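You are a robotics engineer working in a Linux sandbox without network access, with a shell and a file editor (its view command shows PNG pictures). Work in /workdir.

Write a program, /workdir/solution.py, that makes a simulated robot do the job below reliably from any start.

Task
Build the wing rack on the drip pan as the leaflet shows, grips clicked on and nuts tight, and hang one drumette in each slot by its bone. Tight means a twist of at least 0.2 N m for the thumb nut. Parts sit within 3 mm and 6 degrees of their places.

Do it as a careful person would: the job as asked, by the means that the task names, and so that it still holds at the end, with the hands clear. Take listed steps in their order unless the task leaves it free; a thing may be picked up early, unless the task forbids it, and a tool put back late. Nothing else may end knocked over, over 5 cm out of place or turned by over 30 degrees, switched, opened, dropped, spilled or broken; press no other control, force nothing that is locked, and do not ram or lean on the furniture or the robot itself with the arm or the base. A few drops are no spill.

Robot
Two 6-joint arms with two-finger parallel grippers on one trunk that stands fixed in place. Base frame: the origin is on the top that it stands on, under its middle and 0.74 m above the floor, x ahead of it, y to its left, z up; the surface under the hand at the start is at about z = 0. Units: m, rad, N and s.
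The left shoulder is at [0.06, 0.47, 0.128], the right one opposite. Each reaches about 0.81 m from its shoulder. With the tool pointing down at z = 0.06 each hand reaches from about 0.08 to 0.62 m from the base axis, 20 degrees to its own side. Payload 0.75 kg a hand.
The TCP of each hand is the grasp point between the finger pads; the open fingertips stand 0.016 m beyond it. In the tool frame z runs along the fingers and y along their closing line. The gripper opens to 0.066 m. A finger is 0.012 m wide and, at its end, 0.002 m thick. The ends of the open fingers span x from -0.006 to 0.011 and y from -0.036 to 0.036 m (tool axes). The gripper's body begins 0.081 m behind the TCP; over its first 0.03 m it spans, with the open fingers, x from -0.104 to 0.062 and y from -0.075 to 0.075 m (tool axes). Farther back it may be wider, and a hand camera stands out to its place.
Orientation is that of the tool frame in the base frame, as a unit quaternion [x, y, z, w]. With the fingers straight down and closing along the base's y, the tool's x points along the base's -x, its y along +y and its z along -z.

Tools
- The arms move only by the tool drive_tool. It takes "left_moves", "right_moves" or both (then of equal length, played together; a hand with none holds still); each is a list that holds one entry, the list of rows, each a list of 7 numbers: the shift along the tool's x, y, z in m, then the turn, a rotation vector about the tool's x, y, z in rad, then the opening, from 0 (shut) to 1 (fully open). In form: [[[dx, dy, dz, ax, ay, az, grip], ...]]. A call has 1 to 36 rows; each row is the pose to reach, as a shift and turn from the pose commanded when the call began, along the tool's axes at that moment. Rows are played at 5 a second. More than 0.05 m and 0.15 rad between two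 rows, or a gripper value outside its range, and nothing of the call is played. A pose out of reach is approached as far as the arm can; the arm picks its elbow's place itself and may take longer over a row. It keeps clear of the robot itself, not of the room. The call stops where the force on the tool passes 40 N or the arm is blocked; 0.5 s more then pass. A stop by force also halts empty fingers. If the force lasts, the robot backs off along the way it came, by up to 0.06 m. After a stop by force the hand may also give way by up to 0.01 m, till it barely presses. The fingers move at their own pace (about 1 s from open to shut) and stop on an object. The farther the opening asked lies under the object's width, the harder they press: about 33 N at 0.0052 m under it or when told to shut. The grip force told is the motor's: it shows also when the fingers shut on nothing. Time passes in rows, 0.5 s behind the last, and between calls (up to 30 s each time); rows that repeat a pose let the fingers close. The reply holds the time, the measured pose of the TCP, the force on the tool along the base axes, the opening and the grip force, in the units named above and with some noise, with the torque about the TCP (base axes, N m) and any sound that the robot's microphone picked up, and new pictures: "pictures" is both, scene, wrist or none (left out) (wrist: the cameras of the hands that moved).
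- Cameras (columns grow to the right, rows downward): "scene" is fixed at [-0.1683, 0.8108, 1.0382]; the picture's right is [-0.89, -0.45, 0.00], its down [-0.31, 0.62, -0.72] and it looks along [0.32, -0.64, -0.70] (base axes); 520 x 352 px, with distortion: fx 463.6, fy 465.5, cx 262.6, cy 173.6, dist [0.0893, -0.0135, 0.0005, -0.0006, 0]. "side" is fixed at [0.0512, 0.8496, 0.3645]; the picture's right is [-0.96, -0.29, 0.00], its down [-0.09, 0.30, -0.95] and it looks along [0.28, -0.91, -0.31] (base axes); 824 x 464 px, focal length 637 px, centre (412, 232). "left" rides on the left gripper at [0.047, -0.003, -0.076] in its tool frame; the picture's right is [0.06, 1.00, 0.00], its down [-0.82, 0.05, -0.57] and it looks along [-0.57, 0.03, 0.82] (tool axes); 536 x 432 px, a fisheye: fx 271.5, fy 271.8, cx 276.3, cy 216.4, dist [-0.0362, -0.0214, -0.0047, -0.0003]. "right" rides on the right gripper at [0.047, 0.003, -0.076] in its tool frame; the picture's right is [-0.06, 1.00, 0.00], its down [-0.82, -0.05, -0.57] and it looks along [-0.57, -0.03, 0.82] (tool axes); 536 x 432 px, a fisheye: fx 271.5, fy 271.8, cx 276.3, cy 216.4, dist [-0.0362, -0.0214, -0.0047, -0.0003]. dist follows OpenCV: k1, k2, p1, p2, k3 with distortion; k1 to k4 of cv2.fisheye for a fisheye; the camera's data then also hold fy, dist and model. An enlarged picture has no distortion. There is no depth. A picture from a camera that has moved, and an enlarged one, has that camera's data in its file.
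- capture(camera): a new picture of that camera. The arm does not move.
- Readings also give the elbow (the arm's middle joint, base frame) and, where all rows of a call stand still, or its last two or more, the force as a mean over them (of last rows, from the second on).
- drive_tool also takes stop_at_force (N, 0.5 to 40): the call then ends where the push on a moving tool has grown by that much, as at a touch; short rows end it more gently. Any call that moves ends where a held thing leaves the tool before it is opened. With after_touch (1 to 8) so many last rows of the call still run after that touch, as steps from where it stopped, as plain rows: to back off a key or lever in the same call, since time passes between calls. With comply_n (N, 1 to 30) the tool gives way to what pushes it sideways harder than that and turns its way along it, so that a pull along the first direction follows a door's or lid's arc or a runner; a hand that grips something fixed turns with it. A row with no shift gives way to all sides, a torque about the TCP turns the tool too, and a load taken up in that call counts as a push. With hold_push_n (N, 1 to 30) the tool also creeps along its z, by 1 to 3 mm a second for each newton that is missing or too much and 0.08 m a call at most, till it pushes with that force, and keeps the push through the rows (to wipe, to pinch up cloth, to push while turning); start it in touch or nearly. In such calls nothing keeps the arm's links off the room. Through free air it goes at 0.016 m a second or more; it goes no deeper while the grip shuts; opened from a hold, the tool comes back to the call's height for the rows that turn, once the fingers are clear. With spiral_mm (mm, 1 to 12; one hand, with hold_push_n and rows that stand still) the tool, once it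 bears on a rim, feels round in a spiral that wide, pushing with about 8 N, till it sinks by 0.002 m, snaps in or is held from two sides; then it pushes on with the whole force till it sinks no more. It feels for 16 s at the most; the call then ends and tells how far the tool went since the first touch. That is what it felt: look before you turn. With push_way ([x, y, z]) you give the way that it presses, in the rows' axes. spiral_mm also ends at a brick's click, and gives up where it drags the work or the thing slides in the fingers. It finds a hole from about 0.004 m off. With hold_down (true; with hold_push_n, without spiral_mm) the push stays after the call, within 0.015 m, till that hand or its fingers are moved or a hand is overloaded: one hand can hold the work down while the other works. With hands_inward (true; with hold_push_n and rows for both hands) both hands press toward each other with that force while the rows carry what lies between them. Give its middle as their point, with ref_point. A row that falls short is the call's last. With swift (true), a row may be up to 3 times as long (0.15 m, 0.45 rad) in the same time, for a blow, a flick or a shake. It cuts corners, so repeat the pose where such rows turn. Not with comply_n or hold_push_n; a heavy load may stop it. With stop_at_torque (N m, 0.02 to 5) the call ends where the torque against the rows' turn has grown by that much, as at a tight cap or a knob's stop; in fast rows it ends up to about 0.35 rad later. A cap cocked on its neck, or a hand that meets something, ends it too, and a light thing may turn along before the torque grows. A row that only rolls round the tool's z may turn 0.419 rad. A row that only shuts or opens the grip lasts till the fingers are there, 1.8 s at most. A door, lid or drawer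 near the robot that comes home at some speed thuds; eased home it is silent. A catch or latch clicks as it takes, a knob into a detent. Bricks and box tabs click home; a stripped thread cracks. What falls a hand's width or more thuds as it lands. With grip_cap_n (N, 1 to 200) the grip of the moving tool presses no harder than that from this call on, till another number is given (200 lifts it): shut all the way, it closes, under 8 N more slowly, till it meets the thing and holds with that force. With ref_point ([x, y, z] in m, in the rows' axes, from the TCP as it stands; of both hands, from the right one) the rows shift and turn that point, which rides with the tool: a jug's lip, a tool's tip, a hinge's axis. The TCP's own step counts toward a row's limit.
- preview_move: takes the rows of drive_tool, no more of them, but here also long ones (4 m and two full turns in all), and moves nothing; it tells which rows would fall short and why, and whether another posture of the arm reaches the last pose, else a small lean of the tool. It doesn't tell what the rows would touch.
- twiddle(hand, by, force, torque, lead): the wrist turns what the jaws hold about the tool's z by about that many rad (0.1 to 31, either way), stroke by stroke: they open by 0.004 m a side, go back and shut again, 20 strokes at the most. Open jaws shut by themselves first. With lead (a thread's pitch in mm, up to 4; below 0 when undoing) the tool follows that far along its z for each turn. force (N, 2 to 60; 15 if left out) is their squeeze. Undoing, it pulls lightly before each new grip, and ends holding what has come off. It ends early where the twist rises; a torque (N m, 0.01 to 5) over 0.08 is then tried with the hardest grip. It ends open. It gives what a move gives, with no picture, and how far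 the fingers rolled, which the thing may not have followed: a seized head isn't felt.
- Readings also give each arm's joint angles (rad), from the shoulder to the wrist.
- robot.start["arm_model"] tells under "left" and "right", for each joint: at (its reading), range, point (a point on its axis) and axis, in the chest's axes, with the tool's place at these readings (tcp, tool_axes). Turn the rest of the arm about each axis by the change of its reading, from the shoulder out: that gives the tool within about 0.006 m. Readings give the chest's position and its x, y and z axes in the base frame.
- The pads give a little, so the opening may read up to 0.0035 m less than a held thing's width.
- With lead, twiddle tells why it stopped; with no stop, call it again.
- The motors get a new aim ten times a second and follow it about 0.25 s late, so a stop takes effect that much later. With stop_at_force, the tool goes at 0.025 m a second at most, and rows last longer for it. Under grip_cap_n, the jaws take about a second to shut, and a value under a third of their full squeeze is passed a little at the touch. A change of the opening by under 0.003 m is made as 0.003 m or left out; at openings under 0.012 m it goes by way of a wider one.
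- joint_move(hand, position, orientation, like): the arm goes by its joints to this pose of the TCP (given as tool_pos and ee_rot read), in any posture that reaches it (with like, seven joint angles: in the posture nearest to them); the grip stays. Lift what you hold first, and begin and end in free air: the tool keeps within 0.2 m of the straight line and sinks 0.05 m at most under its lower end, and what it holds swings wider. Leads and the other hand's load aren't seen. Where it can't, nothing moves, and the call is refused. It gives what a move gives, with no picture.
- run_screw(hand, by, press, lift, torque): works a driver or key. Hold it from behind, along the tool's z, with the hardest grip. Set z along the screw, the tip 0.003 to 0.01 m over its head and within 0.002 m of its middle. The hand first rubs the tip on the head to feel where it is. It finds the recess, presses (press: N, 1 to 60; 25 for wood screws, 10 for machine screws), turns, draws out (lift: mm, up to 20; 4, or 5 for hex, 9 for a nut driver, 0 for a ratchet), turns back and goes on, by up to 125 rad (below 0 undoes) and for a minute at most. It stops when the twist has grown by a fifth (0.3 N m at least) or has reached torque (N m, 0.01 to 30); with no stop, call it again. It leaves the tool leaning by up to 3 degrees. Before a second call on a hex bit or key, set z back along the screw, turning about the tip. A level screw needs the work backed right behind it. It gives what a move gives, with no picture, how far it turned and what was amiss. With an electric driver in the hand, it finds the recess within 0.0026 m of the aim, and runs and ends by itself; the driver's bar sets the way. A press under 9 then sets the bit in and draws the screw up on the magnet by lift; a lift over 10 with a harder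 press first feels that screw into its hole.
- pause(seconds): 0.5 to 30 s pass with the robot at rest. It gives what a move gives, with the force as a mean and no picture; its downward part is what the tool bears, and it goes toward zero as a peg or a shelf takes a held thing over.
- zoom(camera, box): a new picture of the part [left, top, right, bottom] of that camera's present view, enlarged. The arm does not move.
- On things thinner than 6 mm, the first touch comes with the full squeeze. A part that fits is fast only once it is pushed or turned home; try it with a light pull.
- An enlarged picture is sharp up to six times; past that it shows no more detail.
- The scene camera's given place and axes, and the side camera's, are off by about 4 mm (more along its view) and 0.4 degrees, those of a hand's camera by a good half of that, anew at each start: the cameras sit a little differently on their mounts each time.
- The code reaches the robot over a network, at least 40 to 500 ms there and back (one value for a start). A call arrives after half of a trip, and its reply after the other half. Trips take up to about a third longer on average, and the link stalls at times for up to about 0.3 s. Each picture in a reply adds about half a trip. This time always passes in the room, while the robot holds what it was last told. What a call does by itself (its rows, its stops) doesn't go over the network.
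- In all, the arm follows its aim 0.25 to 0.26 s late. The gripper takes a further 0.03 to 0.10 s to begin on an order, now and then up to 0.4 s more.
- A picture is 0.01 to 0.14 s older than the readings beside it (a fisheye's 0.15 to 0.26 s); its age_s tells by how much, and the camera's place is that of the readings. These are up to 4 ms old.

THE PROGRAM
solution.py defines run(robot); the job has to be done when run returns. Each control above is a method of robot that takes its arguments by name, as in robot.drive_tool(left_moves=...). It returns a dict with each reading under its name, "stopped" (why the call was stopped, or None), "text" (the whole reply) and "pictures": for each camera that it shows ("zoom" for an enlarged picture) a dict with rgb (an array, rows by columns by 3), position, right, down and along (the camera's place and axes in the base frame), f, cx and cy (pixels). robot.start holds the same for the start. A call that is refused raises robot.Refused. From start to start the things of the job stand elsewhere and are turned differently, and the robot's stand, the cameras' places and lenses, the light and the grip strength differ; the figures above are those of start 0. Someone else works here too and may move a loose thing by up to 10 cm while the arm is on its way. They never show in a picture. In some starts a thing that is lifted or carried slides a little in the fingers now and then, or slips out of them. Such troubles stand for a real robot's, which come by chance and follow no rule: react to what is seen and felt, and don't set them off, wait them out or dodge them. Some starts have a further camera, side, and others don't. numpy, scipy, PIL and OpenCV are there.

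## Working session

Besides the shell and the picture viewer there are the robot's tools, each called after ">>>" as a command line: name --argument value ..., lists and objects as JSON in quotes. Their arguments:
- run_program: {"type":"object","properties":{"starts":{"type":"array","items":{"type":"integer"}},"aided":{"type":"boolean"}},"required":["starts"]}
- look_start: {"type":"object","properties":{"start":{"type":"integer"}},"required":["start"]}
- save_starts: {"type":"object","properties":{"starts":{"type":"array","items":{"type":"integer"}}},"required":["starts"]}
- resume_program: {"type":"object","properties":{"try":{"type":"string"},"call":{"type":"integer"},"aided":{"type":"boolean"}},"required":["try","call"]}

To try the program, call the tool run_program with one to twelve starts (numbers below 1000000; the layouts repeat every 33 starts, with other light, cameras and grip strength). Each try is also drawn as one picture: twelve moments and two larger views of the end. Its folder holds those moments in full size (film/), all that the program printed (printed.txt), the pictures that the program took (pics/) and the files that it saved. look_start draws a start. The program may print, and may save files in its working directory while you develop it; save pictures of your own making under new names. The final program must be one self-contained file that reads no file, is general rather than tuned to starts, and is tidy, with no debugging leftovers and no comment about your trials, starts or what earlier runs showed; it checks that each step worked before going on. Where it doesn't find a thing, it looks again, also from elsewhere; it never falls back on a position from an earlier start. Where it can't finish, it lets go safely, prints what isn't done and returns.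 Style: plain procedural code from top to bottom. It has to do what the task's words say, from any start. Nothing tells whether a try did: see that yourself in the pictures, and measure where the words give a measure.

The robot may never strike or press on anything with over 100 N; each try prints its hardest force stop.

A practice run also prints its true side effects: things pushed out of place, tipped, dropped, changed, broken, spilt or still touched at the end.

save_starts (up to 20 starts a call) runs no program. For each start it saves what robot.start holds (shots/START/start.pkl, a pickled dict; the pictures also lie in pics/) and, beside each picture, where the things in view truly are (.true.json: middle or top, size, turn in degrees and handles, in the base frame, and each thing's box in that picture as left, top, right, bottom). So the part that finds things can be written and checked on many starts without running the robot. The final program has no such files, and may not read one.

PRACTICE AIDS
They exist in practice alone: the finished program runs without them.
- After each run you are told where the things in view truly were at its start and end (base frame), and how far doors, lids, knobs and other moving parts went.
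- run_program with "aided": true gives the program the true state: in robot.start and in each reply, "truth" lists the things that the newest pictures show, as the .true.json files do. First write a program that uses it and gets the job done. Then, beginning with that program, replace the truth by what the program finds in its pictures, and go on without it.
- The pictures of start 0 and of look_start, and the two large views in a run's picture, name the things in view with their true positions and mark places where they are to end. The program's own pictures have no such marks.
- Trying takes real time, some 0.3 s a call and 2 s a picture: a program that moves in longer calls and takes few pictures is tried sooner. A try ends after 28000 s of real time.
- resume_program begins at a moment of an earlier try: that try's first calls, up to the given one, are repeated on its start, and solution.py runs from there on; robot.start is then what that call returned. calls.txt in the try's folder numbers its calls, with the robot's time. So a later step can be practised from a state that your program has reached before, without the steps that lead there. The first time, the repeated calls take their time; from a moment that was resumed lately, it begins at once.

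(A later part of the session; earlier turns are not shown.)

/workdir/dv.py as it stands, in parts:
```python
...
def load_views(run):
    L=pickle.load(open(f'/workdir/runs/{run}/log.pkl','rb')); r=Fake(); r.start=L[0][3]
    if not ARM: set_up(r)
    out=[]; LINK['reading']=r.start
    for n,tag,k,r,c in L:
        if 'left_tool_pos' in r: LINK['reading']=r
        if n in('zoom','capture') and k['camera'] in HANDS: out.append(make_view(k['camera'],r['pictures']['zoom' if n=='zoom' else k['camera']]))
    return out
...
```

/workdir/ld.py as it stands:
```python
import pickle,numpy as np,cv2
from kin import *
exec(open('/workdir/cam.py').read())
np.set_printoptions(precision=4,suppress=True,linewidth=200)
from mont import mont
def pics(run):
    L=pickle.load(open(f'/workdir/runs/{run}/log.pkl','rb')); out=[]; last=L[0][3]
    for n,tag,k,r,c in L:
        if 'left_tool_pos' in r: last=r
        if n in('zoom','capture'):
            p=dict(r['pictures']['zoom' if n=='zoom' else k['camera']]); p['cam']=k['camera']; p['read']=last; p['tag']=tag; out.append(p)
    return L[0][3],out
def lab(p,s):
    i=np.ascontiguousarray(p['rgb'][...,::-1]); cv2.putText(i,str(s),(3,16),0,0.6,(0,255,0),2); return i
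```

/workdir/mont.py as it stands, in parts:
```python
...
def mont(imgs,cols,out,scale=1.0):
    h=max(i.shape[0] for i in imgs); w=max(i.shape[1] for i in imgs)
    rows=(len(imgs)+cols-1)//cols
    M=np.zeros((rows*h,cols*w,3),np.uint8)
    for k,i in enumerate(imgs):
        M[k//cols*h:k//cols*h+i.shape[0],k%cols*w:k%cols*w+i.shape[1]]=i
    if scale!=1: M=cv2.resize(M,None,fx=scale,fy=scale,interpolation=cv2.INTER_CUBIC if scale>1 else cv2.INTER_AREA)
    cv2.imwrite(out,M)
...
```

```bash
cd /workdir && cat dv.py ms.py t4.py mont.py && cat solution.py
```

```text
import pickle,glob,copy,time,sys
for f in sorted(glob.glob('/workdir/src/[0-8]*.py')): exec(compile(open(f).read(),f,'exec'))
np.set_printoptions(precision=2,suppress=True,linewidth=200)
from mont import mont
class Fake: pass
def load_views(run):
    L=pickle.load(open(f'/workdir/runs/{run}/log.pkl','rb')); r=Fake(); r.start=L[0][3]
    if not ARM: set_up(r)
    out=[]; LINK['reading']=r.start
    for n,tag,k,r,c in L:
        if 'left_tool_pos' in r: LINK['reading']=r
        if n in('zoom','capture') and k['camera'] in HANDS: out.append(make_view(k['camera'],r['pictures']['zoom' if n=='zoom' else k['camera']]))
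    return out
def draw(view,things,sc=1,text=''):
    I=cv2.resize(np.ascontiguousarray(view['image'][...,::-1]).clip(0,255).astype(np.uint8),None,fx=sc,fy=sc,interpolation=cv2.INTER_CUBIC); B=blockers(view)
    for t in things:
        if t['value'] is None: continue
        for u in expected_edges(view,t,B)[1]: cv2.circle(I,tuple(int(x) for x in ((u+.5)*sc-.5)*16),14,(0,255,0),-1,cv2.LINE_AA,4)
    cv2.putText(I,str(text),(3,16),0,0.5,(255,255,0),1); return I
from dv import *
from scipy.spatial import cKDTree
def measure(views,things,fn,g,free,widths=(6,4,3,2,1.5,1),sig=1.5,shake=SHAKE,extra=[]):
    g=dict(g); keys=[(v['hand'],tuple(v['joints'][v['hand']].round(2))) for v in views]; sh={k:new_estimate(shake,value=np.zeros(6)) for k in keys}
    for v,k in zip(views,keys): v['shake']=sh[k]
    act=list(things)+list(sh.values())+extra; cols=np.concatenate([e['index'] for e in act]); sd=np.r_[np.concatenate([doubt(e) for e in act]),[sig]*len(free)]; tot=np.zeros(len(sd))
    def shape(v,t,gg): return fn(gg) if t['name']!='fingers' else fingers_shape(v['opening'][t['hand']],gg)
    for w in widths:
        S0=fn(g); dS=[fn(dict(g,**{f:g[f]+1e-3})) for f in free]
        for t in things: t['shape']=S0
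        B=[blockers(v) for v in views]; F=compare(views,things,B,cols); J=[];ST=[];PL=[]
        for it in F:
            v=it['view']; t=things[it['number']]; own=expected_edges(v,t,B[[id(x) for x in views].index(id(v))])[0]; pos,rot=locate(t,v,t['hand'])[0]; cam=eye(v)
            E=S0['edges']; sight=unit((cam[0]-pos)@rot-E[:,POINT]); out=unit(np.cross(E[:,ALONG],sight))*np.sign((sight*E[:,CAP]).sum(1))[:,None]
            i=cKDTree(E[:,POINT]+E[:,[RADIUS]]*out).query(own)[1]; D=[]
            for s in dS:
                P=s['edges'][:,POINT]+s['edges'][:,[RADIUS]]*out if len(s['edges'])==len(E) else None
                d=np.zeros(len(i)) if P is None else ((project(v,P[i]@rot.T+pos,cam)-it['pixels'])*it['normals']).sum(1)*1e3
                D.append(np.where(np.abs(d)>300,0,d))
            k=max(1,v['lens']['f']/500)
            a,b=edge_peaks(v,it['pixels'],it['normals'],it['cues'],40); J.append(np.column_stack([it['slopes']]+D)/k); ST.append(a); PL.append(b/k)
        J=np.vstack(J)*sd; ST=np.vstack(ST); PL=np.vstack(PL); st=np.zeros(len(sd)); r=np.arange(len(J))
        for _ in range(4):
            near=ST*np.exp(-.5*((PL-(J@st)[:,None])/w)**2); p=near.argmax(1); W=near[r,p]*2
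            H=np.eye(len(sd))+J.T@(J*W[:,None]); st=np.linalg.solve(H,J.T@(W*PL[r,p])-tot)
        tot+=st; d=st*sd
        for k,e in enumerate(act): e['value']=nudged(e['value'],d[6*k:6*k+6])
        for k,f in enumerate(free): g[f]+=d[len(cols)+k]
    err=np.sqrt(np.diag(np.linalg.inv(H)))[len(cols):]*sig
    for t in things: t['shape']=fn(g)
    print('share',round(W.mean()/2,2),' '.join(f'{f}={g[f]:.2f}({e:.2f})' for f,e in zip(free,err)))
    for t in things: print('  ',t['name'],t['value'][0]*1000,turn_vector(t['value'][1])/DEG)
    return g
def calibrated(run,cal='007_start0'):
    a,b=pickle.load(open(f'cal_{cal}.pkl','rb')); ARM.update(a); BELIEF.update(b); return load_views(run)
def grip(g):
    return make_shape([loop(rectangle(g['x'],g['y'],g['c']),g['h'],2,cue=GREENER,radius=g['r'],kind=SMOOTH),
        body_edges(prism(rectangle(g['bx'],g['by']),0,g['bh']),2,cue=GREENER)],[prism(rectangle(g['x']-.5,g['y']-.5),g['h']-5,g['h']-.5),prism(rectangle(g['bx'],g['by']),0,g['h']-1)])
def cup(g):
    return make_shape([circle(g['r'],g['h'],60),circle(g['ri'],g['h'],60,(-1,0)),circle(g['r'],0,60,cap=(0,-1)),circle(g['ri'],g['f'],40,(0,1),(-1,0))[:0]],[lathe([(g['r'],0),(g['r'],g['h'])],16)])
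def post(g):
    return make_shape([loop(rectangle(g['a'],g['a']),g['h'],1.5,radius=.3,kind=SMOOTH)]+[shifted(line([g['a'],g['a'],25],[g['a'],g['a'],g['h']-2],[1,0,0],[0,1,0],4,radius=.3,kind=SMOOTH),angle=k*np.pi/2) for k in range(4)]+
      [body_edges(lathe([(g['r'],g['h']+1),(g['r'],g['t']-g['c']),(g['rt'],g['t'])],16),1.5,sharp=False),circle(g['rt'],g['t'],16,(1,1)),loop(rectangle(g['o'],g['o']),g['oh'],3)],
      [prism(rectangle(g['a'],g['a']),0,g['h']),lathe([(g['r'],g['h']),(g['r'],g['t'])],12)])
def nut(g):
    return make_shape([circle(g['r'],g['h'],48),circle(g['r'],g['b'],48,cap=(0,-1),cue=BRIGHTER),circle(g['ri'],g['h'],20,(-1,0),cue=DARKER,kind=MARKED)],[lathe([(g['r'],g['b']),(g['r'],g['h'])],16)])
def plate(g):
    xs=[(k-2.5)*g['p'] for k in range(6)]; pts=[(g['x'],g['yi']),(g['x'],g['y']-g['cy']),(g['x']-g['cx'],g['y'])]
    for x in xs[::-1]: pts+=[(x+g['s']+g['cx'],g['y']),(x+g['s'],g['y']-g['cy']),(x+g['s'],g['yi']),(x-g['s'],g['yi']),(x-g['s'],g['y']-g['cy']),(x-g['s']-g['cx'],g['y'])]
    pts+=[(-g['x']+g['cx'],g['y']),(-g['x'],g['y']-g['cy']),(-g['x'],-g['yi'])]
    return make_shape([both_ends([loop(pts,g['t'],4,closed=False),shifted(circle(g['r'],g['t'],20,(-1,0),cue=DARKER,kind=MARKED),(g['hx'],0,0))]),loop(rectangle(g['rx'],g['ry']),g['rh'],3.3)],[prism(rectangle(g['rx'],g['ry']),0,g['rh'])])
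PAN=dict(hx=155,hy=85,r=14,h=19.1,tu=35.9,tv=108.1,tz=16.5,ru=24,rv=98.5,rz=26,su=136.5,so=12.4,si=9.9,sh=8.3,sz=38,ro=28.1,ri=25,rh=23.5,riz=12)
def panf(g):
    inward, slope_in = (-1, 0), (-1, 1); R=lambda a:rectangle(a,a)
    socket = np.vstack([loop(R(g['so']), g['sz'], 3),loop(R(g['si']), g['sz'], 3, slope_in, fine=True),loop(R(g['sh']), g['sz']-2.4, 3.2, inward, slope_in, cue=DARKER, kind=MARKED, fine=True)])
    tab = loop([(g['tu'], 88), (g['tu'], g['tv']), (-g['tu'], g['tv']), (-g['tu'], 88)], g['tz'], 4, closed=False,cue=WARMER, radius=0.5, kind=SMOOTH)
    rib = np.vstack([loop(rectangle(g['ru'], 1), g['rz'], 4, (1, 1), fine=True),loop(rectangle(g['ru'], 2), g['rz']-1.5, 4, (1, 0), (1, 1), cue=DARKER, kind=MARKED, fine=True)])
    return make_shape([loop(rectangle(g['hx'], g['hy'], g['r']), g['h'], 6, cue=WARMER, radius=1, kind=SMOOTH),
             both_ends([shifted(socket, (g['su'], 0, 0)), tab, shifted(rib, (0, g['rv'], 0))]),
             circle(g['ro'], g['riz'], 40, cue=DARKER, kind=MARKED),circle(g['ri'], g['riz'], 40, slope_in, fine=True),circle(g['rh'], g['riz']-1.5, 40, inward, slope_in, cue=DARKER, kind=MARKED, fine=True)])
def arms():
    out=[]
    for h in HANDS: forget(ARM[h]['offsets'],[.02]*6); forget(ARM[h]['mount'],spread(2.5,2.5,.3,.3)); out+=[ARM[h]['offsets'],ARM[h]['mount']]
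    return out
def show_arms():
    for h in HANDS: print(h,ARM[h]['offsets']['value']*1000,(ARM[h]['mount']['value'][0]-ARM[h]['given_mount'][0])*1000,turn_vector(ARM[h]['mount']['value'][1]@ARM[h]['given_mount'][1].T)*1000)
from ld import *
import sys
C=pickle.load(open('cal.pkl','rb'))
G=np.array([0,0,-9.81])
def grav(a,q):
    p,R,J,A,P=fk(a,q,True)
    sh,el,wr=P[1],P[2],p-0.2*R[:,2]
    ms=[(1,.79,sh+(el-sh)*.7),(2,.32,el+(wr-el)*.35),(3,.41,el+(wr-el)*.85),(4,.71,wr+.09*R[:,2]+0*R[:,0]),(5,.1,p-0.09*R[:,2]+.06*R[:,0])]
    return np.array([sum(A[j]@np.cross(c-P[j],m*G) for k,m,c in ms if k>=j) for j in range(6)])
def design(a,q,t,Rc,feats):
    p,R,J,A,P=fk(a,q,True); Jc=np.vstack([np.cross(A,t-P).T,A.T]); tau=grav(a,q)
    cols=[Jc,np.block([[R,np.zeros((3,3))],[np.zeros((3,3)),R]])]; sg=[[.03]*6,[.003]*3+[.005]*3]; nm=[f'o{j}' for j in range(6)]+['mx','my','mz','rx','ry','rz']
    def sk(v): return np.array([[0,-v[2],v[1]],[v[2],0,-v[0]],[-v[1],v[0],0]])
    cols.append(np.block([[np.eye(3),-sk(t-[.373,0,0])[:,2:]],[np.zeros((3,3)),np.eye(3)[:,2:]]])); sg.append([.001,.001,.0003,.02]); nm+=['px','py','pz','pyaw']
    if 'c' in feats: cols.append((Jc*tau)[:,1:]); sg.append([.01,.01,.05,.05,.05]); nm+=[f'c{j}' for j in range(1,6)]
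    if 'b' in feats: cols.append((Jc*np.tanh(tau/.03))[:,1:]); sg.append([.01]*5); nm+=[f'b{j}' for j in range(1,6)]
    if 'g' in feats: cols.append(Jc*(q-a['at'])); sg.append([.01]*6); nm+=[f'g{j}' for j in range(6)]
    if 'B' in feats: cols.append(np.block([[np.eye(3),-sk(t-P[0])],[np.zeros((3,3)),np.eye(3)]])); sg.append([.003]*3+[.01]*3); nm+=['Bx','By','Bz','Brx','Bry','Brz']
    return np.hstack(cols),np.concatenate(sg),nm
if __name__=='__main__':
  for feats in ['','c','cb','cg','cB','cbgB']:
    print('==',feats)
    for run,(am,ch,D) in C.items():
        for h in('right','left'):
            a=make_arm({'arm_model':am,'chest position':ch},h); d=[x for x in D if x[0]==h]
            X=[design(a,x[1],*x[3],feats) for x in d]; sg=X[0][1]; nm=X[0][2]; A=np.array([x[0] for x in X]); y=np.array([x[4] for x in d])
            s=np.r_[[.0005]*3,[.002]*3]; w=np.ones(len(d))
            for it in range(10):
                Aw=(A/s[:,None]*w[:,None,None]).reshape(-1,len(sg)); yw=(y/s*w[:,None]).ravel()
                th=np.linalg.solve(Aw.T@Aw+np.diag(1/sg**2),Aw.T@yw); r=y-A@th; w=1/np.sqrt(1+((r/s)**2).mean(1))
            print(run,h,'med res mm',np.median(np.abs(r[:,:3]),0)*1000,'deg',np.degrees(np.median(np.abs(r[:,3:]),0)))
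            if feats in('c','cb','cbgB'): print('   ',' '.join(f'{n}={v*1000:.1f}' for n,v in zip(nm,th)))
import sys,cv2,numpy as np
def mont(imgs,cols,out,scale=1.0):
    h=max(i.shape[0] for i in imgs); w=max(i.shape[1] for i in imgs)
    rows=(len(imgs)+cols-1)//cols
    M=np.zeros((rows*h,cols*w,3),np.uint8)
    for k,i in enumerate(imgs):
        M[k//cols*h:k//cols*h+i.shape[0],k%cols*w:k%cols*w+i.shape[1]]=i
    if scale!=1: M=cv2.resize(M,None,fx=scale,fy=scale,interpolation=cv2.INTER_CUBIC if scale>1 else cv2.INTER_AREA)
    cv2.imwrite(out,M)
if __name__=='__main__':
    out=sys.argv[1]; cols=int(sys.argv[2]); sc=float(sys.argv[3])
    imgs=[]
    for f in sys.argv[4:]:
        i=cv2.imread(f); cv2.putText(i,f[-28:],(3,14),0,0.45,(0,255,0),1); imgs.append(i)
    mont(imgs,cols,out,sc)
import numpy as np
from scipy.spatial.transform import Rotation as Rot
JOINTS=[0,1,3,4,5,6]
def rotv(w):
    a=np.linalg.norm(w)
    if a<1e-12: return np.eye(3)
    x,y,z=np.asarray(w)/a
    K=np.array([[0,-z,y],[z,0,-x],[-y,x,0]])
    return np.eye(3)+np.sin(a)*K+(1-np.cos(a))*K@K
def logr(R): return Rot.from_matrix(R).as_rotvec()
def make_arm(start,h):
    m=start['arm_model'][h]; c=np.array(start['chest position'])
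    ax=np.array(m['axis'],float)[JOINTS]; ax/=np.linalg.norm(ax,axis=1)[:,None]
    U,_,V=np.linalg.svd(np.array(m['tool_axes']).T)
    return dict(at=np.array(m['at'])[JOINTS],ax=ax,pt=np.array(m['point'])[JOINTS]+c,tcp=np.array(m['tcp'])+c,R=U@V,rng=np.array(m['range'])[JOINTS])
def fk(a,q,jac=False):
    R=np.eye(3); t=np.zeros(3); A=[];P=[]
    for i in range(6):
        A.append(R@a['ax'][i]); P.append(R@a['pt'][i]+t)
        Ri=rotv(a['ax'][i]*(q[i]-a['at'][i]))
        t=t+R@(a['pt'][i]-Ri@a['pt'][i]); R=R@Ri
    p=R@a['tcp']+t; Rt=R@a['R']
    if not jac: return p,Rt
    A=np.array(A);P=np.array(P)
    return p,Rt,np.vstack([np.cross(A,p-P).T,A.T]),A,P
def ik(a,p,R,q):
    q=np.array(q,float)
    for _ in range(60):
        pp,RR,J,_,_=fk(a,q,True)
        e=np.r_[p-pp,logr(R@RR.T)]
        if np.abs(e).max()<1e-6: break
        d=np.linalg.solve(J.T@J+1e-6*np.eye(6),J.T@e)
        q+=d*min(1,0.3/np.abs(d).max())
    return q,np.abs(e).max()
def campose(p):
    R=np.column_stack([p['right'],p['down'],p['along']]).astype(float)
    U,_,V=np.linalg.svd(R)
    return np.array(p['position'],float),U@V
def proj_c(p,X):
    X=np.asarray(X,float); x,y,z=X[...,0],X[...,1],X[...,2]
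    m=p.get('model'); fy=p.get('fy',p['f'])
    if m=='fisheye':
        r=np.hypot(x,y)+1e-12; t=np.arctan2(r,z); k=p['dist']; t2=t*t
        s=t*(1+t2*(k[0]+t2*(k[1]+t2*(k[2]+t2*k[3]))))/r
        a,b=x*s,y*s
    else:
        a,b=x/z,y/z
        if m=='radial':
            k1,k2,p1,p2,k3=p['dist']; r2=a*a+b*b; s=1+r2*(k1+r2*(k2+r2*k3))
            a,b=a*s+2*p1*a*b+p2*(r2+2*a*a),b*s+p1*(r2+2*b*b)+2*p2*a*b
    return np.stack([p['f']*a+p['cx'],fy*b+p['cy']],-1)
def proj(p,X,pose=None):
    t,R=pose or campose(p)
    return proj_c(p,(np.asarray(X)-t)@R)
def ray_c(p,uv):
    uv=np.asarray(uv,float); a=(uv[...,0]-p['cx'])/p['f']; b=(uv[...,1]-p['cy'])/p.get('fy',p['f']); m=p.get('model')
    if m=='fisheye':
        d=np.hypot(a,b)+1e-12; t=d.copy(); k=p['dist']
        for _ in range(12):
            t2=t*t; t=d/(1+t2*(k[0]+t2*(k[1]+t2*(k[2]+t2*k[3]))))
        return np.stack([a/d*np.sin(t),b/d*np.sin(t),np.cos(t)],-1)
    if m=='radial':
        q=cv2.undistortPoints(np.stack([a,b],-1).reshape(-1,1,2),np.eye(3),np.array(p['dist'])).reshape(*np.shape(a),2); a,b=q[...,0],q[...,1]
    v=np.stack([a,b,np.ones_like(a)],-1); return v/np.linalg.norm(v,axis=-1,keepdims=True)
import numpy as np, cv2, pickle, time
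from scipy.spatial.transform import Rotation as Rot
np.set_printoptions(precision=4,suppress=True,linewidth=200)
LOG=[]
S={}
def down(yaw=0.0,pitch=0.0):
    R0=np.array([[-1,0,0],[0,1,0],[0,0,-1.]])
    return Rot.from_euler('z',yaw,degrees=True).as_matrix()@R0@Rot.from_euler('y',pitch,degrees=True).as_matrix()
def meas(h):
    r=S['r']; return np.array(r[h+'_tool_pos']),Rot.from_quat(r[h+'_ee_rot']).as_matrix()
def call(name,tag='',**k):
    r=getattr(S['robot'],name)(**k)
    if 'left_tool_pos' in r: S['r']=r
    LOG.append((name,tag,k,r,{h:(S[h][0].copy(),S[h][1].copy()) for h in('left','right')}))
    return r
def go(h,p,R,grip=1.0,step=0.03,turn=0.12,hold=0,tag='',**k):
    p0,R0=S[h]; p=np.array(p,float)
    d=R0.T@(p-p0); w=Rot.from_matrix(R0.T@R).as_rotvec()
    n=int(max(1,np.ceil(np.linalg.norm(d)/step),np.ceil(np.linalg.norm(w)/turn)))
    rows=[[*map(float,d*i/n),*map(float,w*i/n),grip] for i in range(1,n+1)]
    rows+= [rows[-1]]*hold
    S[h]=(p,R)
    r=call('drive_tool',tag,**{h+'_moves':[rows]},**k)
    pm,Rm=meas(h)
    print(tag,h,'cmd',p,'err mm',(pm-p)*1000,'deg',Rot.from_matrix(Rm@R.T).as_rotvec(degrees=True).round(2),'F',r[h+'_ft_force'],'t',r['time'],r['stopped'])
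    return r
def begin(robot):
    S['robot']=robot; S['r']=robot.start
    for h in('left','right'): S[h]=meas(h)
    LOG.append(('start','',{},robot.start,{}))
def save():
    pickle.dump(LOG,open('log.pkl','wb'))
def servo(h,p,R,n=2,**k):
    p=np.array(p,float)
    go(h,p+S.get(h+'off',0),R,hold=1,**k)
    for _ in range(n):
        pm,Rm=meas(h)
        go(h,S[h][0]+(p-pm),rotv(logr(R@Rm.T))@S[h][1],**k)
def look(h,X,rad,tag=''):
    st=S['robot'].start; pic=st['pictures'][h]
    p0=np.array(st[h+'_tool_pos']);R0=Rot.from_quat(st[h+'_ee_rot']).as_matrix(); t,Rc=campose(pic)
    p,R=meas(h); t2=p+R@R0.T@(t-p0); R2=R@R0.T@Rc
    c=(np.array(X)-t2)@R2; u=proj_c(pic,c); r=pic['f']*rad/np.linalg.norm(c)
    b=[max(0,u[0]-r),max(0,u[1]-r),min(536,u[0]+r),min(432,u[1]+r)]
    if b[2]-b[0]<10 or b[3]-b[1]<10: return
    return call('zoom',tag,camera=h,box=[int(x) for x in b])
def wrist_d(h,p,R): return np.linalg.norm(np.array(p)-0.2*R[:,2]-np.array([.06,.47 if h=='left' else -.47,.128]))
def path(h,p,yaw,tilt,grip=1.0,hold=2,step=0.035,tag='',**k):
    p0,R0=S[h]; y0,t0=S.get(h+'yt',(0,0)); p=np.array(p,float)
    n=int(max(1,np.ceil(np.linalg.norm(p-p0)/step),np.ceil(np.hypot(yaw-y0,tilt-t0)/7)))
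    rows=[]; sh=np.array([.06,.47 if h=='left' else -.47,.128])
    for i in range(1,n+1):
        f=i/n; pi=p0+(p-p0)*f; Ri=down(y0+(yaw-y0)*f,-(t0+(tilt-t0)*f))
        w=pi-0.2*Ri[:,2]-sh; d=np.linalg.norm(w)
        if d>0.594: pi=pi-w/d*(d-0.594)
        rows.append([*map(float,R0.T@(pi-p0)),*map(float,logr(R0.T@Ri)),grip])
    rows+=[rows[-1]]*hold
    S[h]=(pi,Ri); S[h+'yt']=(yaw,tilt)
    r=call('drive_tool',tag,**{h+'_moves':[rows]},**k)
    ex=[l for l in r['text'].split('\n') if not l.startswith(('left_','right_','chest','time')) and 'joints allow' not in l]
    print(h,pi,yaw,tilt,(meas(h)[0]-pi)*1000,r[h+'_ft_force'],r['stopped'],ex)
    return r
def home(h,p,yaw=0,tilt=0):
    call('joint_move',hand=h,position=list(p),orientation=list(Rot.from_matrix(down(yaw,-tilt)).as_quat())); S[h]=(np.array(p,float),down(yaw,-tilt)); S[h+'yt']=(yaw,tilt)
def goq(h,qs,grip=1.0,tag='',**k):
    p0,R0=S[h]; rows=[]
    for q in qs:
        p,R=fk(S['a'],q); rows.append([*map(float,R0.T@(p-p0)),*map(float,logr(R0.T@R)),grip])
    S[h]=(p,R); return call('drive_tool',(tag,q),**{h+'_moves':[rows]},**k)
def run(robot):
    try: run2(robot)
    finally: save()
def run2(robot):
    begin(robot); h='right'; a=S['a']=make_arm(robot.start,h)
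    home('left',[.25,.36,.28]); home(h,[.33,-.1,.14])
    q0,_=ik(a,*S[h],np.array(S['r'][h+'_joint angles'])[JOINTS])
    call('pause',('w',q0),seconds=5)
    for d in list(range(3,31,3))+list(range(27,-31,-3))+list(range(-27,1,3)):
        goq(h,[q0+d*.001],tag='stair')
    for s in(20,-20):
        goq(h,[q0+s*.001],tag='step')
        for t in(.5,.5,1,2,4,8,16): call('pause',('creep',q0+s*.001),seconds=t)
    rng=np.random.default_rng(0); db=np.array([4,11,9,3,3,6])*.001
    for k in range(16):
        q=q0+rng.uniform(-.015,.015,6)
        goq(h,[q,q]+[q+db*f for f in ((2,-1.7,1.4,-1.1,.8,-.5,0) if k%2 else (1.5,1.5,-1.2,-1.2,1,1,-.8,-.8,0))],tag='dither%d'%(k%2))
        call('pause',('after',q),seconds=1)
    home(h,[.10,-.2,.10],yaw=-90)
    q0,_=ik(a,*S[h],np.array(S['r'][h+'_joint angles'])[JOINTS])
    for g in(1,.7,.45,.25,.1,0):
        goq(h,[q0]*5,grip=g,tag='grip'); call('capture','f',camera=h); call('zoom','f',camera=h,box=[150,80,400,330])
    save()
```

View /workdir/start0/pics/000_scene.png

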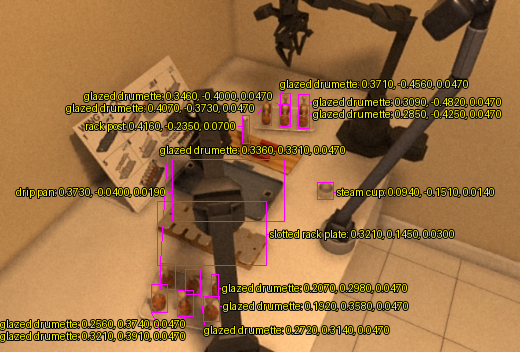

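View /workdir/start0/pics/000_side.png

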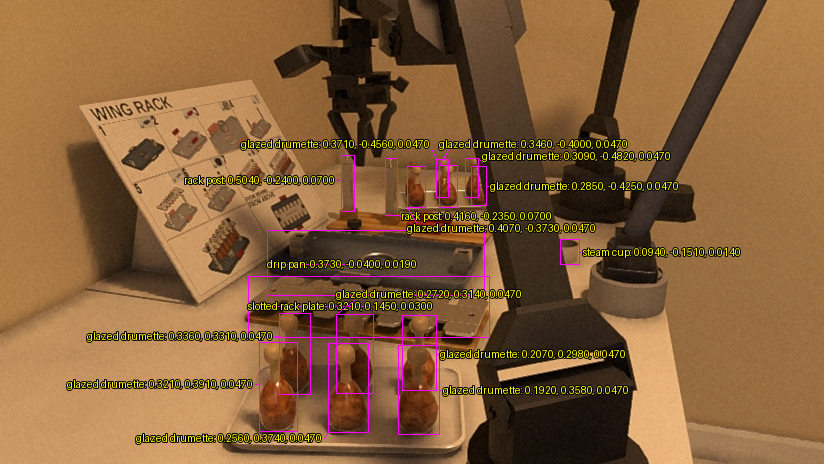

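```bash
cd /workdir && ls v | head -80; ls shots/0 shots/0/pics; cat shots/0/pics/*scene*.true.json | head -c 2500; ls runs/007_start0; cat runs/007_start0/printed.txt | tail -30 | cut -c1-250
```

```text
a.png
b.png
c.png
shots/0:
pics
start.pkl

shots/0/pics:
000_left.json
000_left.png
000_left.true.json
000_right.json
000_right.png
000_right.true.json
000_scene.json
000_scene.png
000_scene.true.json
000_side.json
000_side.png
000_side.true.json
{"time_s": 0.0, "things": [{"name": "drip pan", "centre": [0.373, -0.04, 0.019], "size": [0.216, 0.31, 0.038], "yaw": -90.0, "tilt": 0, "foot_top_z": [0.0, 0.038], "box": [172, 159, 284, 221]}, {"name": "steam cup", "centre": [0.094, -0.151, 0.014], "size": [0.045, 0.045, 0.028], "yaw": -116.0, "tilt": 0, "foot_top_z": [0.0, 0.028], "box": [317, 182, 333, 199]}, {"name": "rack post", "centre": [0.416, -0.235, 0.07], "size": [0.016, 0.016, 0.124], "yaw": -93.0, "tilt": 0, "foot_top_z": [0.008, 0.132], "box": [242, 115, 249, 143]}, {"name": "rack post", "centre": [0.504, -0.24, 0.07], "size": [0.016, 0.016, 0.124], "yaw": -93.0, "tilt": 0, "foot_top_z": [0.008, 0.132]}, {"name": "slotted rack plate", "centre": [0.321, 0.145, 0.03], "size": [0.102, 0.298, 0.02], "yaw": -90.0, "tilt": 0, "foot_top_z": [0.02, 0.04], "box": [157, 201, 266, 265]}, {"name": "glazed drumette", "centre": [0.192, 0.358, 0.047], "size": [0.036, 0.036, 0.084], "yaw": 104.0, "tilt": 0, "foot_top_z": [0.005, 0.089], "box": [203, 296, 219, 321]}, {"name": "glazed drumette", "centre": [0.207, 0.298, 0.047], "size": [0.036, 0.036, 0.084], "yaw": 171.0, "tilt": 0, "foot_top_z": [0.005, 0.089], "box": [211, 274, 218, 299]}, {"name": "glazed drumette", "centre": [0.256, 0.374, 0.047], "size": [0.036, 0.036, 0.084], "yaw": -122.0, "tilt": 0, "foot_top_z": [0.005, 0.089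], "box": [177, 290, 193, 316]}, {"name": "glazed drumette", "centre": [0.272, 0.314, 0.047], "size": [0.036, 0.036, 0.084], "yaw": -55.0, "tilt": 0, "foot_top_z": [0.005, 0.089], "box": [185, 269, 200, 294]}, {"name": "glazed drumette", "centre": [0.321, 0.391, 0.047], "size": [0.036, 0.036, 0.084], "yaw": 12.0, "tilt": 0, "foot_top_z": [0.005, 0.089], "box": [151, 284, 167, 312]}, {"name": "glazed drumette", "centre": [0.336, 0.331, 0.047], "size": [0.036, 0.036, 0.084], "yaw": 79.0, "tilt": 0, "foot_top_z": [0.005, 0.089], "box": [160, 263, 175, 289]}, {"name": "glazed drumette", "centre": [0.285, -0.425, 0.047], "size": [0.036, 0.036, 0.084], "yaw": 144.0, "tilt": 0, "foot_top_z": [0.005, 0.089], "box": [298, 105, 309, 128]}, {"name": "glazed drumette", "centre": [0.309, -0.482, 0.047], "size": [0.036, 0.036, 0.084], "yaw": -149.0, "tilt": 0, "foot_top_z": [0.005, 0.089], "box": [298, 94, 309, 115]}, {"name": "glazed drumette", "centre": [0.346, -0.4, 0.047], "size": [0.036, 0.036, 0.084], "yaw": -82.0, "tilt": 0, "foot_top_z": [0.005, 0.089], "box": [279, 104, 290, 126]}, {"name": "glazed drumette", "centre": [0.371, -0.456, calls.txt
film
film.png
log.pkl
pics
printed.txt
solution.py
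left [0.2269 0.0509 0.1813] 9.429451080536253 15 [ 0.0906 -1.2393 -6.425 ] [0.3, -0.5, 0.9] None []
left [0.3282 0.221  0.2066] -37.26394337727835 15 [-1.5954 -0.3302 -7.9443] [1.4, -1.8, 1.1] None []
left [ 0.206  -0.0119  0.2048] -18.3416625343457 0 [ -0.8307   1.6781 -11.9651] [-2.3, 4.4, -1.7] None []
left [0.1786 0.1441 0.2036] -61.25611586194094 0 [ -2.5448  -1.0859 -10.1575] [1.2, -3.0, 0.5] None []
left [0.289  0.3896 0.1894] -113.21550438749324 15 [-3.1237  1.2483 -7.7837] [-2.7, 0.2, -1.4] None []
left [0.3831 0.1279 0.1724] -131.1357253121949 0 [ -1.3799   2.207  -10.4133] [-2.9, 4.1, -1.4] None []
left [0.3567 0.0674 0.1796] -160.67555390315403 15 [ 0.0465  3.1946 -9.5795] [-3.6, 3.2, -1.6] None []
left [0.2395 0.0812 0.1839] -104.14866889014357 -10 [  1.3993   1.5433 -12.756 ] [0.2, -0.8, 0.0] None []
left [0.2783 0.0146 0.2019] -15.168123755834486 15 [ 0.854   2.4767 -8.471 ] [-1.1, 4.7, -1.9] None []
left [0.2875 0.0213 0.2012] -37.38130072381666 0 [-2.0837  1.3681 -8.7951] [-3.1, 4.9, -2.3] None []
left [0.211  0.202  0.2006] -29.588246248197734 0 [-0.4603  0.7405 -7.7171] [1.5, -2.4, 0.7] None []
left [0.2349 0.0588 0.2193] -87.11622787397823 0 [ 1.0486  3.9875 -8.4885] [-1.1, 3.3, -1.9] None []
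left [ 0.2703 -0.0215  0.1848] -46.00180001529998 30 [-0.0814  0.2952 -5.4963] [0.9, 0.3, 1.1] None []
left [0.3528 0.3387 0.183 ] -121.50905869071615 15 [ -4.3095   0.3969 -10.2774] [-2.1, 0.8, -1.4] None []
left [0.2497 0.0476 0.1797] 12.564619513432746 0 [-1.1795  2.1487 -8.4305] [-1.1, 4.1, -1.1] None []
left [0.39   0.0341 0.1903] -107.05478242432713 30 [ -2.9837   1.9497 -12.3306] [-3.0, 4.0, -1.3] None []
left [0.3152 0.067  0.2131] -121.8681867476178 0 [ -1.7299  -0.9493 -19.8138] [0.9, 0.6, -1.6] None []
left [ 0.1649 -0.0344  0.1738] -68.66213388938269 0 [ -0.4447   1.8005 -10.022 ] [-0.4, 3.8, -0.4] None []
left [0.3981 0.0276 0.1893] -21.485361769095952 15 [-4.0613  0.1932 -9.3932] [-4.1, 5.3, -1.2] None []
left [0.3983 0.1669 0.2148] -53.156593033522775 0 [  1.4324  -3.2564 -17.0737] [3.1, -2.2, 0.3] None []
left [0.3465 0.0419 0.2054] -107.39609941258298 0 [  0.5646   2.6233 -10.4351] [-3.9, 4.7, -1.5] None []
left [0.3171 0.0844 0.1993] -164.03437635447153 -10 [  1.4296  -0.5572 -15.4132] [2.2, -4.8, 0.7] None []
left [0.2488 0.0056 0.2032] 2.1148836671140714 -10 [  1.1888  -1.7483 -17.1842] [1.2, -1.9, 0.5] None []
left [0.3396 0.0505 0.1932] -134.0049269513679 0 [  0.376   -0.9953 -18.5188] [1.7, -3.0, 0.2] None []
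left [0.383  0.0663 0.2095] -138.85646753136973 0 [ -1.3453   0.7505 -11.9772] [-3.1, 3.9, -1.4] None []
left [0.2149 0.1208 0.1947] -73.79129632359842 -10 [ 3.3334 -1.9189 -9.41  ] [2.0, -2.8, 1.0] None []
left [0.3544 0.0398 0.1765] -93.11072250604468 0 [-1.8916  1.0608 -8.4937] [-3.7, 5.3, -1.3] None []
left [ 0.2343 -0.0088  0.1847] -92.42448568074026 0 [  1.7296   0.6498 -18.0182] [1.5, -5.6, 1.5] None []
left [0.3  0.33 0.25] 0 0 [ 0.4 -2.  -4.4] [2.7, -0.7, 0.9] None []
right [ 0.2365 -0.04    0.12  ] 0 0 [ 3.  -4.2 -9.8] [-1.1, -3.1, -0.5] None []
```

```bash
cd /workdir && cat > t16.py <<'E'
from dv import *
V=load_views('007_start0')
print(len(V))
ims=[np.ascontiguousarray(v['image'][...,::-1]).clip(0,255).astype(np.uint8) for v in V if v['lens'].get('model')=='fisheye']
print(len(ims))
mont(ims[::max(1,len(ims)//9)][:9],3,'v/a.png')
import json
for s in range(33):
    T=json.load(open(f'shots/{s}/pics/000_scene.true.json'))['things']
    d={}
    for t in T: d.setdefault(t['name'],[]).append(t)
    f=lambda n:' '.join('(%d,%d,%d)'%(t['centre'][0]*1000,t['centre'][1]*1000,t['yaw']) for t in d.get(n,[]))
    D=np.array([t['centre'] for t in d['glazed drumette']])*1000
    L=D[D[:,1]>0];R=D[D[:,1]<0]
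    print(s,'pan',f('drip pan'),'cup',f('steam cup'),'post',f('rack post'),'pl',f('slotted rack plate'),'L',L.min(0)[:2].astype(int),L.max(0)[:2].astype(int),'R',R.min(0)[:2].astype(int),R.max(0)[:2].astype(int))
E
python t16.py
```

```text
73
73
0 pan (373,-40,-90) cup (94,-151,-116) post (416,-235,-93) (504,-240,-93) pl (321,145,-90) L [192 298] [336 391] R [ 285 -482] [ 407 -373]
1 pan (324,-33,-90) cup (161,-364,-89) post (361,-226,-92) (449,-229,-92) pl (281,165,-91) L [243 301] [387 394] R [ 282 -465] [ 417 -400]
2 pan (373,10,-90) cup (182,-161,-53) post (394,-184,-86) (482,-177,-86) pl (327,213,-90) L [307 336] [448 421] R [ 237 -394] [ 374 -325]
3 pan (292,58,-95) cup (1,-153,80) post (363,-135,-90) (451,-135,-90) pl (323,255,-90) L [206 380] [348 465] R [ 221 -321] [ 354 -259]
4 pan (373,60,-90) cup (355,-467,-63) post (364,-141,-90) (452,-141,-90) pl (362,247,-90) L [212 378] [356 467] R [ 248 -324] [ 381 -256]
5 pan (316,69,-92) cup (108,36,60) post (340,-160,-83) (427,-150,-83) pl (323,255,-90) L [303 386] [449 499] R [ 260 -365] [ 392 -294]
6 pan (324,69,-92) cup (94,-205,147) post (413,-135,-90) (501,-135,-90) pl (361,279,-90) L [245 405] [383 482] R [ 279 -322] [ 415 -257]
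7 pan (373,60,-90) cup (130,-154,-155) post (413,-135,-90) (501,-135,-90) pl (344,263,-86) L [325 395] [470 494] R [ 153 -337] [ 286 -270]
8 pan (373,-40,-90) cup (136,-46,-18) post (390,-246,-89) (478,-245,-89) pl (375,152,-90) L [363 284] [509 398] R [ 274 -465] [ 420 -381]
9 pan (264,70,-89) cup (42,-122,37) post (313,-135,-90) (401,-135,-90) pl (271,281,-89) L [221 405] [367 505] R [ 138 -330] [ 279 -258]
10 pan (373,60,-90) cup (132,86,-167) post (342,-131,-91) (430,-133,-91) pl (347,257,-88) L [223 379] [364 465] R [ 272 -338] [ 417 -259]
11 pan (353,-39,-89) cup (206,-237,-29) post (407,-231,-92) (495,-234,-92) pl (358,156,-90) L [222 277] [358 345] R [ 255 -471] [ 385 -383]
12 pan (367,66,-88) cup (158,-21,-77) post (413,-135,-90) (501,-135,-90) pl (290,253,-89) L [226 397] [372 511] R [ 242 -362] [ 389 -277]
13 pan (371,63,-91) cup (116,25,-157) post (407,-122,-88) (495,-119,-88) pl (379,261,-90) L [297 396] [438 477] R [ 225 -364] [ 354 -270]
14 pan (352,51,-90) cup (126,81,89) post (395,-130,-90) (483,-130,-90) pl (373,256,-88) L [344 378] [486 462] R [ 278 -364] [ 419 -290]
15 pan (328,68,-89) cup (401,-442,23) post (419,-132,-89) (507,-131,-89) pl (339,264,-90) L [245 403] [390 506] R [ 271 -321] [ 404 -259]
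16 pan (369,64,-90) cup (146,-338,-163) post (413,-135,-90) (501,-135,-90) pl (325,260,-91) L [268 388] [414 491] R [ 272 -321] [ 405 -258]
17 pan (373,-40,-90) cup (276,-536,-142) post (413,-235,-90) (501,-235,-90) pl (336,170,-89) L [284 296] [418 361] R [ 272 -421] [ 405 -358]
18 pan (373,-40,-90) cup (555,-347,-25) post (413,-235,-90) (501,-235,-90) pl (345,164,-98) L [350 302] [484 367] R [ 218 -456] [ 364 -376]
19 pan (323,10,-90) cup (106,20,139) post (352,-178,-85) (440,-171,-85) pl (288,219,-90) L [332 341] [477 441] R [ 285 -437] [ 408 -330]
20 pan (374,23,-92) cup (499,-380,43) post (305,-171,-93) (393,-176,-93) pl (373,205,-90) L [273 338] [417 430] R [ 272 -371] [ 405 -308]
21 pan (359,68,-90) cup (336,-435,117) post (345,-125,-90) (433,-125,-90) pl (297,261,-93) L [242 399] [385 489] R [ 262 -318] [ 395 -249]
22 pan (275,48,-90) cup (209,-450,69) post (363,-135,-90) (451,-135,-90) pl (271,253,-84) L [328 383] [465 455] R [ 216 -326] [ 348 -260]
23 pan (350,-74,-90) cup (177,-571,148) post (388,-272,-87) (475,-267,-87) pl (372,124,-91) L [343 240] [480 311] R [ 286 -459] [ 419 -395]
24 pan (359,61,-86) cup (590,-366,-108) post (370,-129,-90) (458,-128,-90) pl (380,264,-91) L [352 384] [486 448] R [ 218 -359] [ 348 -269]
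25 pan (370,-32,-90) cup (159,-185,-128) post (417,-231,-89) (505,-229,-89) pl (356,150,-91) L [165 278] [306 358] R [ 276 -478] [ 408 -398]
26 pan (345,74,-89) cup (128,-6,-38) post (413,-135,-90) (501,-135,-90) pl (373,255,-90) L [212 391] [353 473] R [ 255 -338] [ 388 -264]
27 pan (375,8,-91) cup (396,-470,149) post (413,-185,-90) (501,-185,-90) pl (359,194,-89) L [325 328] [469 425] R [ 280 -362] [ 415 -297]
28 pan (373,60,-90) cup (160,109,-6) post (413,-135,-90) (501,-135,-90) pl (342,263,-92) L [252 388] [397 481] R [ 225 -373] [ 354 -281]
29 pan (273,60,-90) cup (-18,-248,-164) post (298,-130,-85) (386,-123,-85) pl (244,268,-87) L [221 399] [355 463] R [ 206 -363] [ 352 -274]
30 pan (365,-28,-89) cup (470,-518,-148) post (417,-220,-88) (505,-216,-88) pl (371,182,-90) L [246 307] [387 391] R [ 271 -421] [ 404 -359]
31 pan (343,59,-89) cup (492,-327,34) post (413,-135,-90) (501,-135,-90) pl (300,268,-90) L [373 396] [510 469] R [ 227 -354] [ 357 -263]
32 pan (357,-31,-90) cup (65,-158,-7) post (408,-230,-88) (496,-227,-88) pl (360,163,-95) L [232 298] [377 395] R [ 215 -447] [ 360 -368]
```

View /workdir/v/a.png

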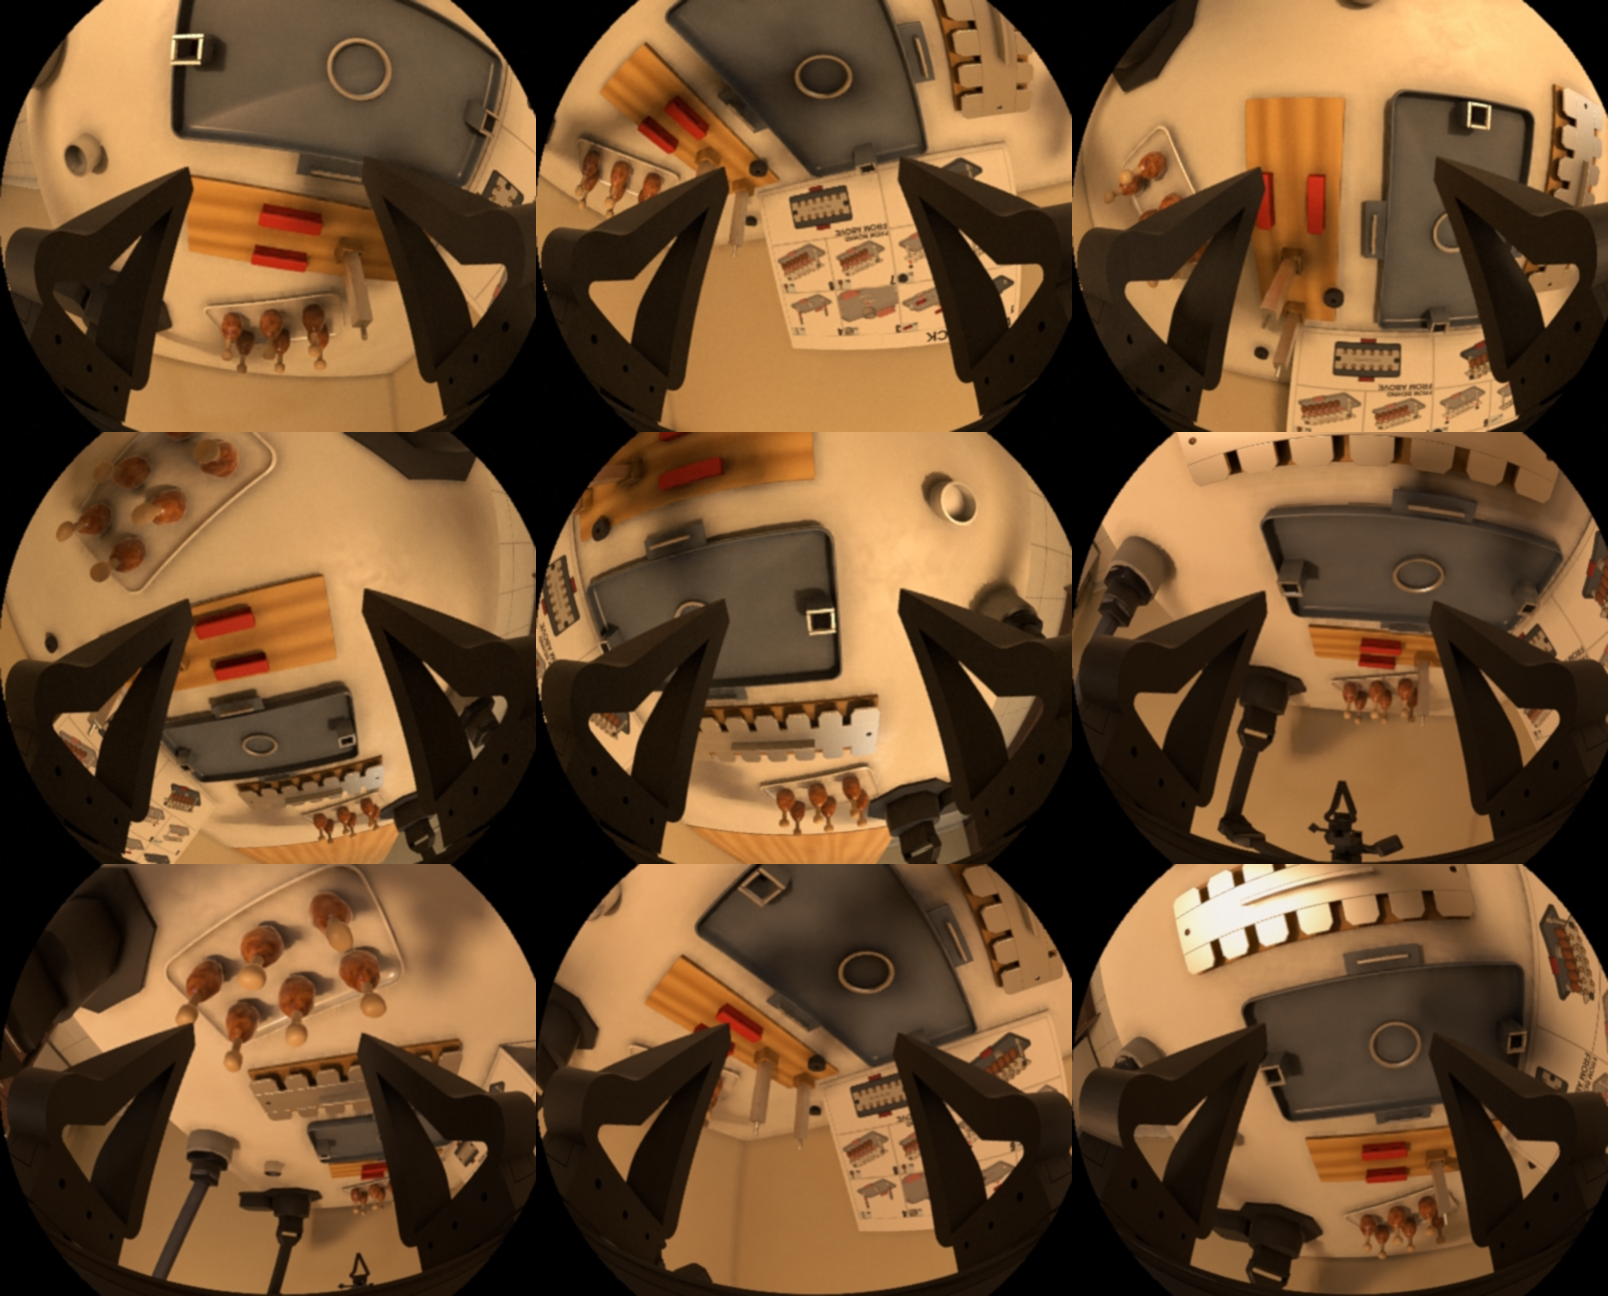

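```bash
cd /workdir && python - <<'E'
import cv2,numpy as np
from mont import mont
ims=[]
for s in range(0,33):
    i=cv2.imread(f'shots/{s}/pics/000_scene.png')[60:340,100:440].copy(); cv2.putText(i,str(s),(3,16),0,0.6,(0,255,0),2); ims.append(i)
mont(ims[:30],6,'v/a.png',0.85)
E
```

```text
(no output)
```

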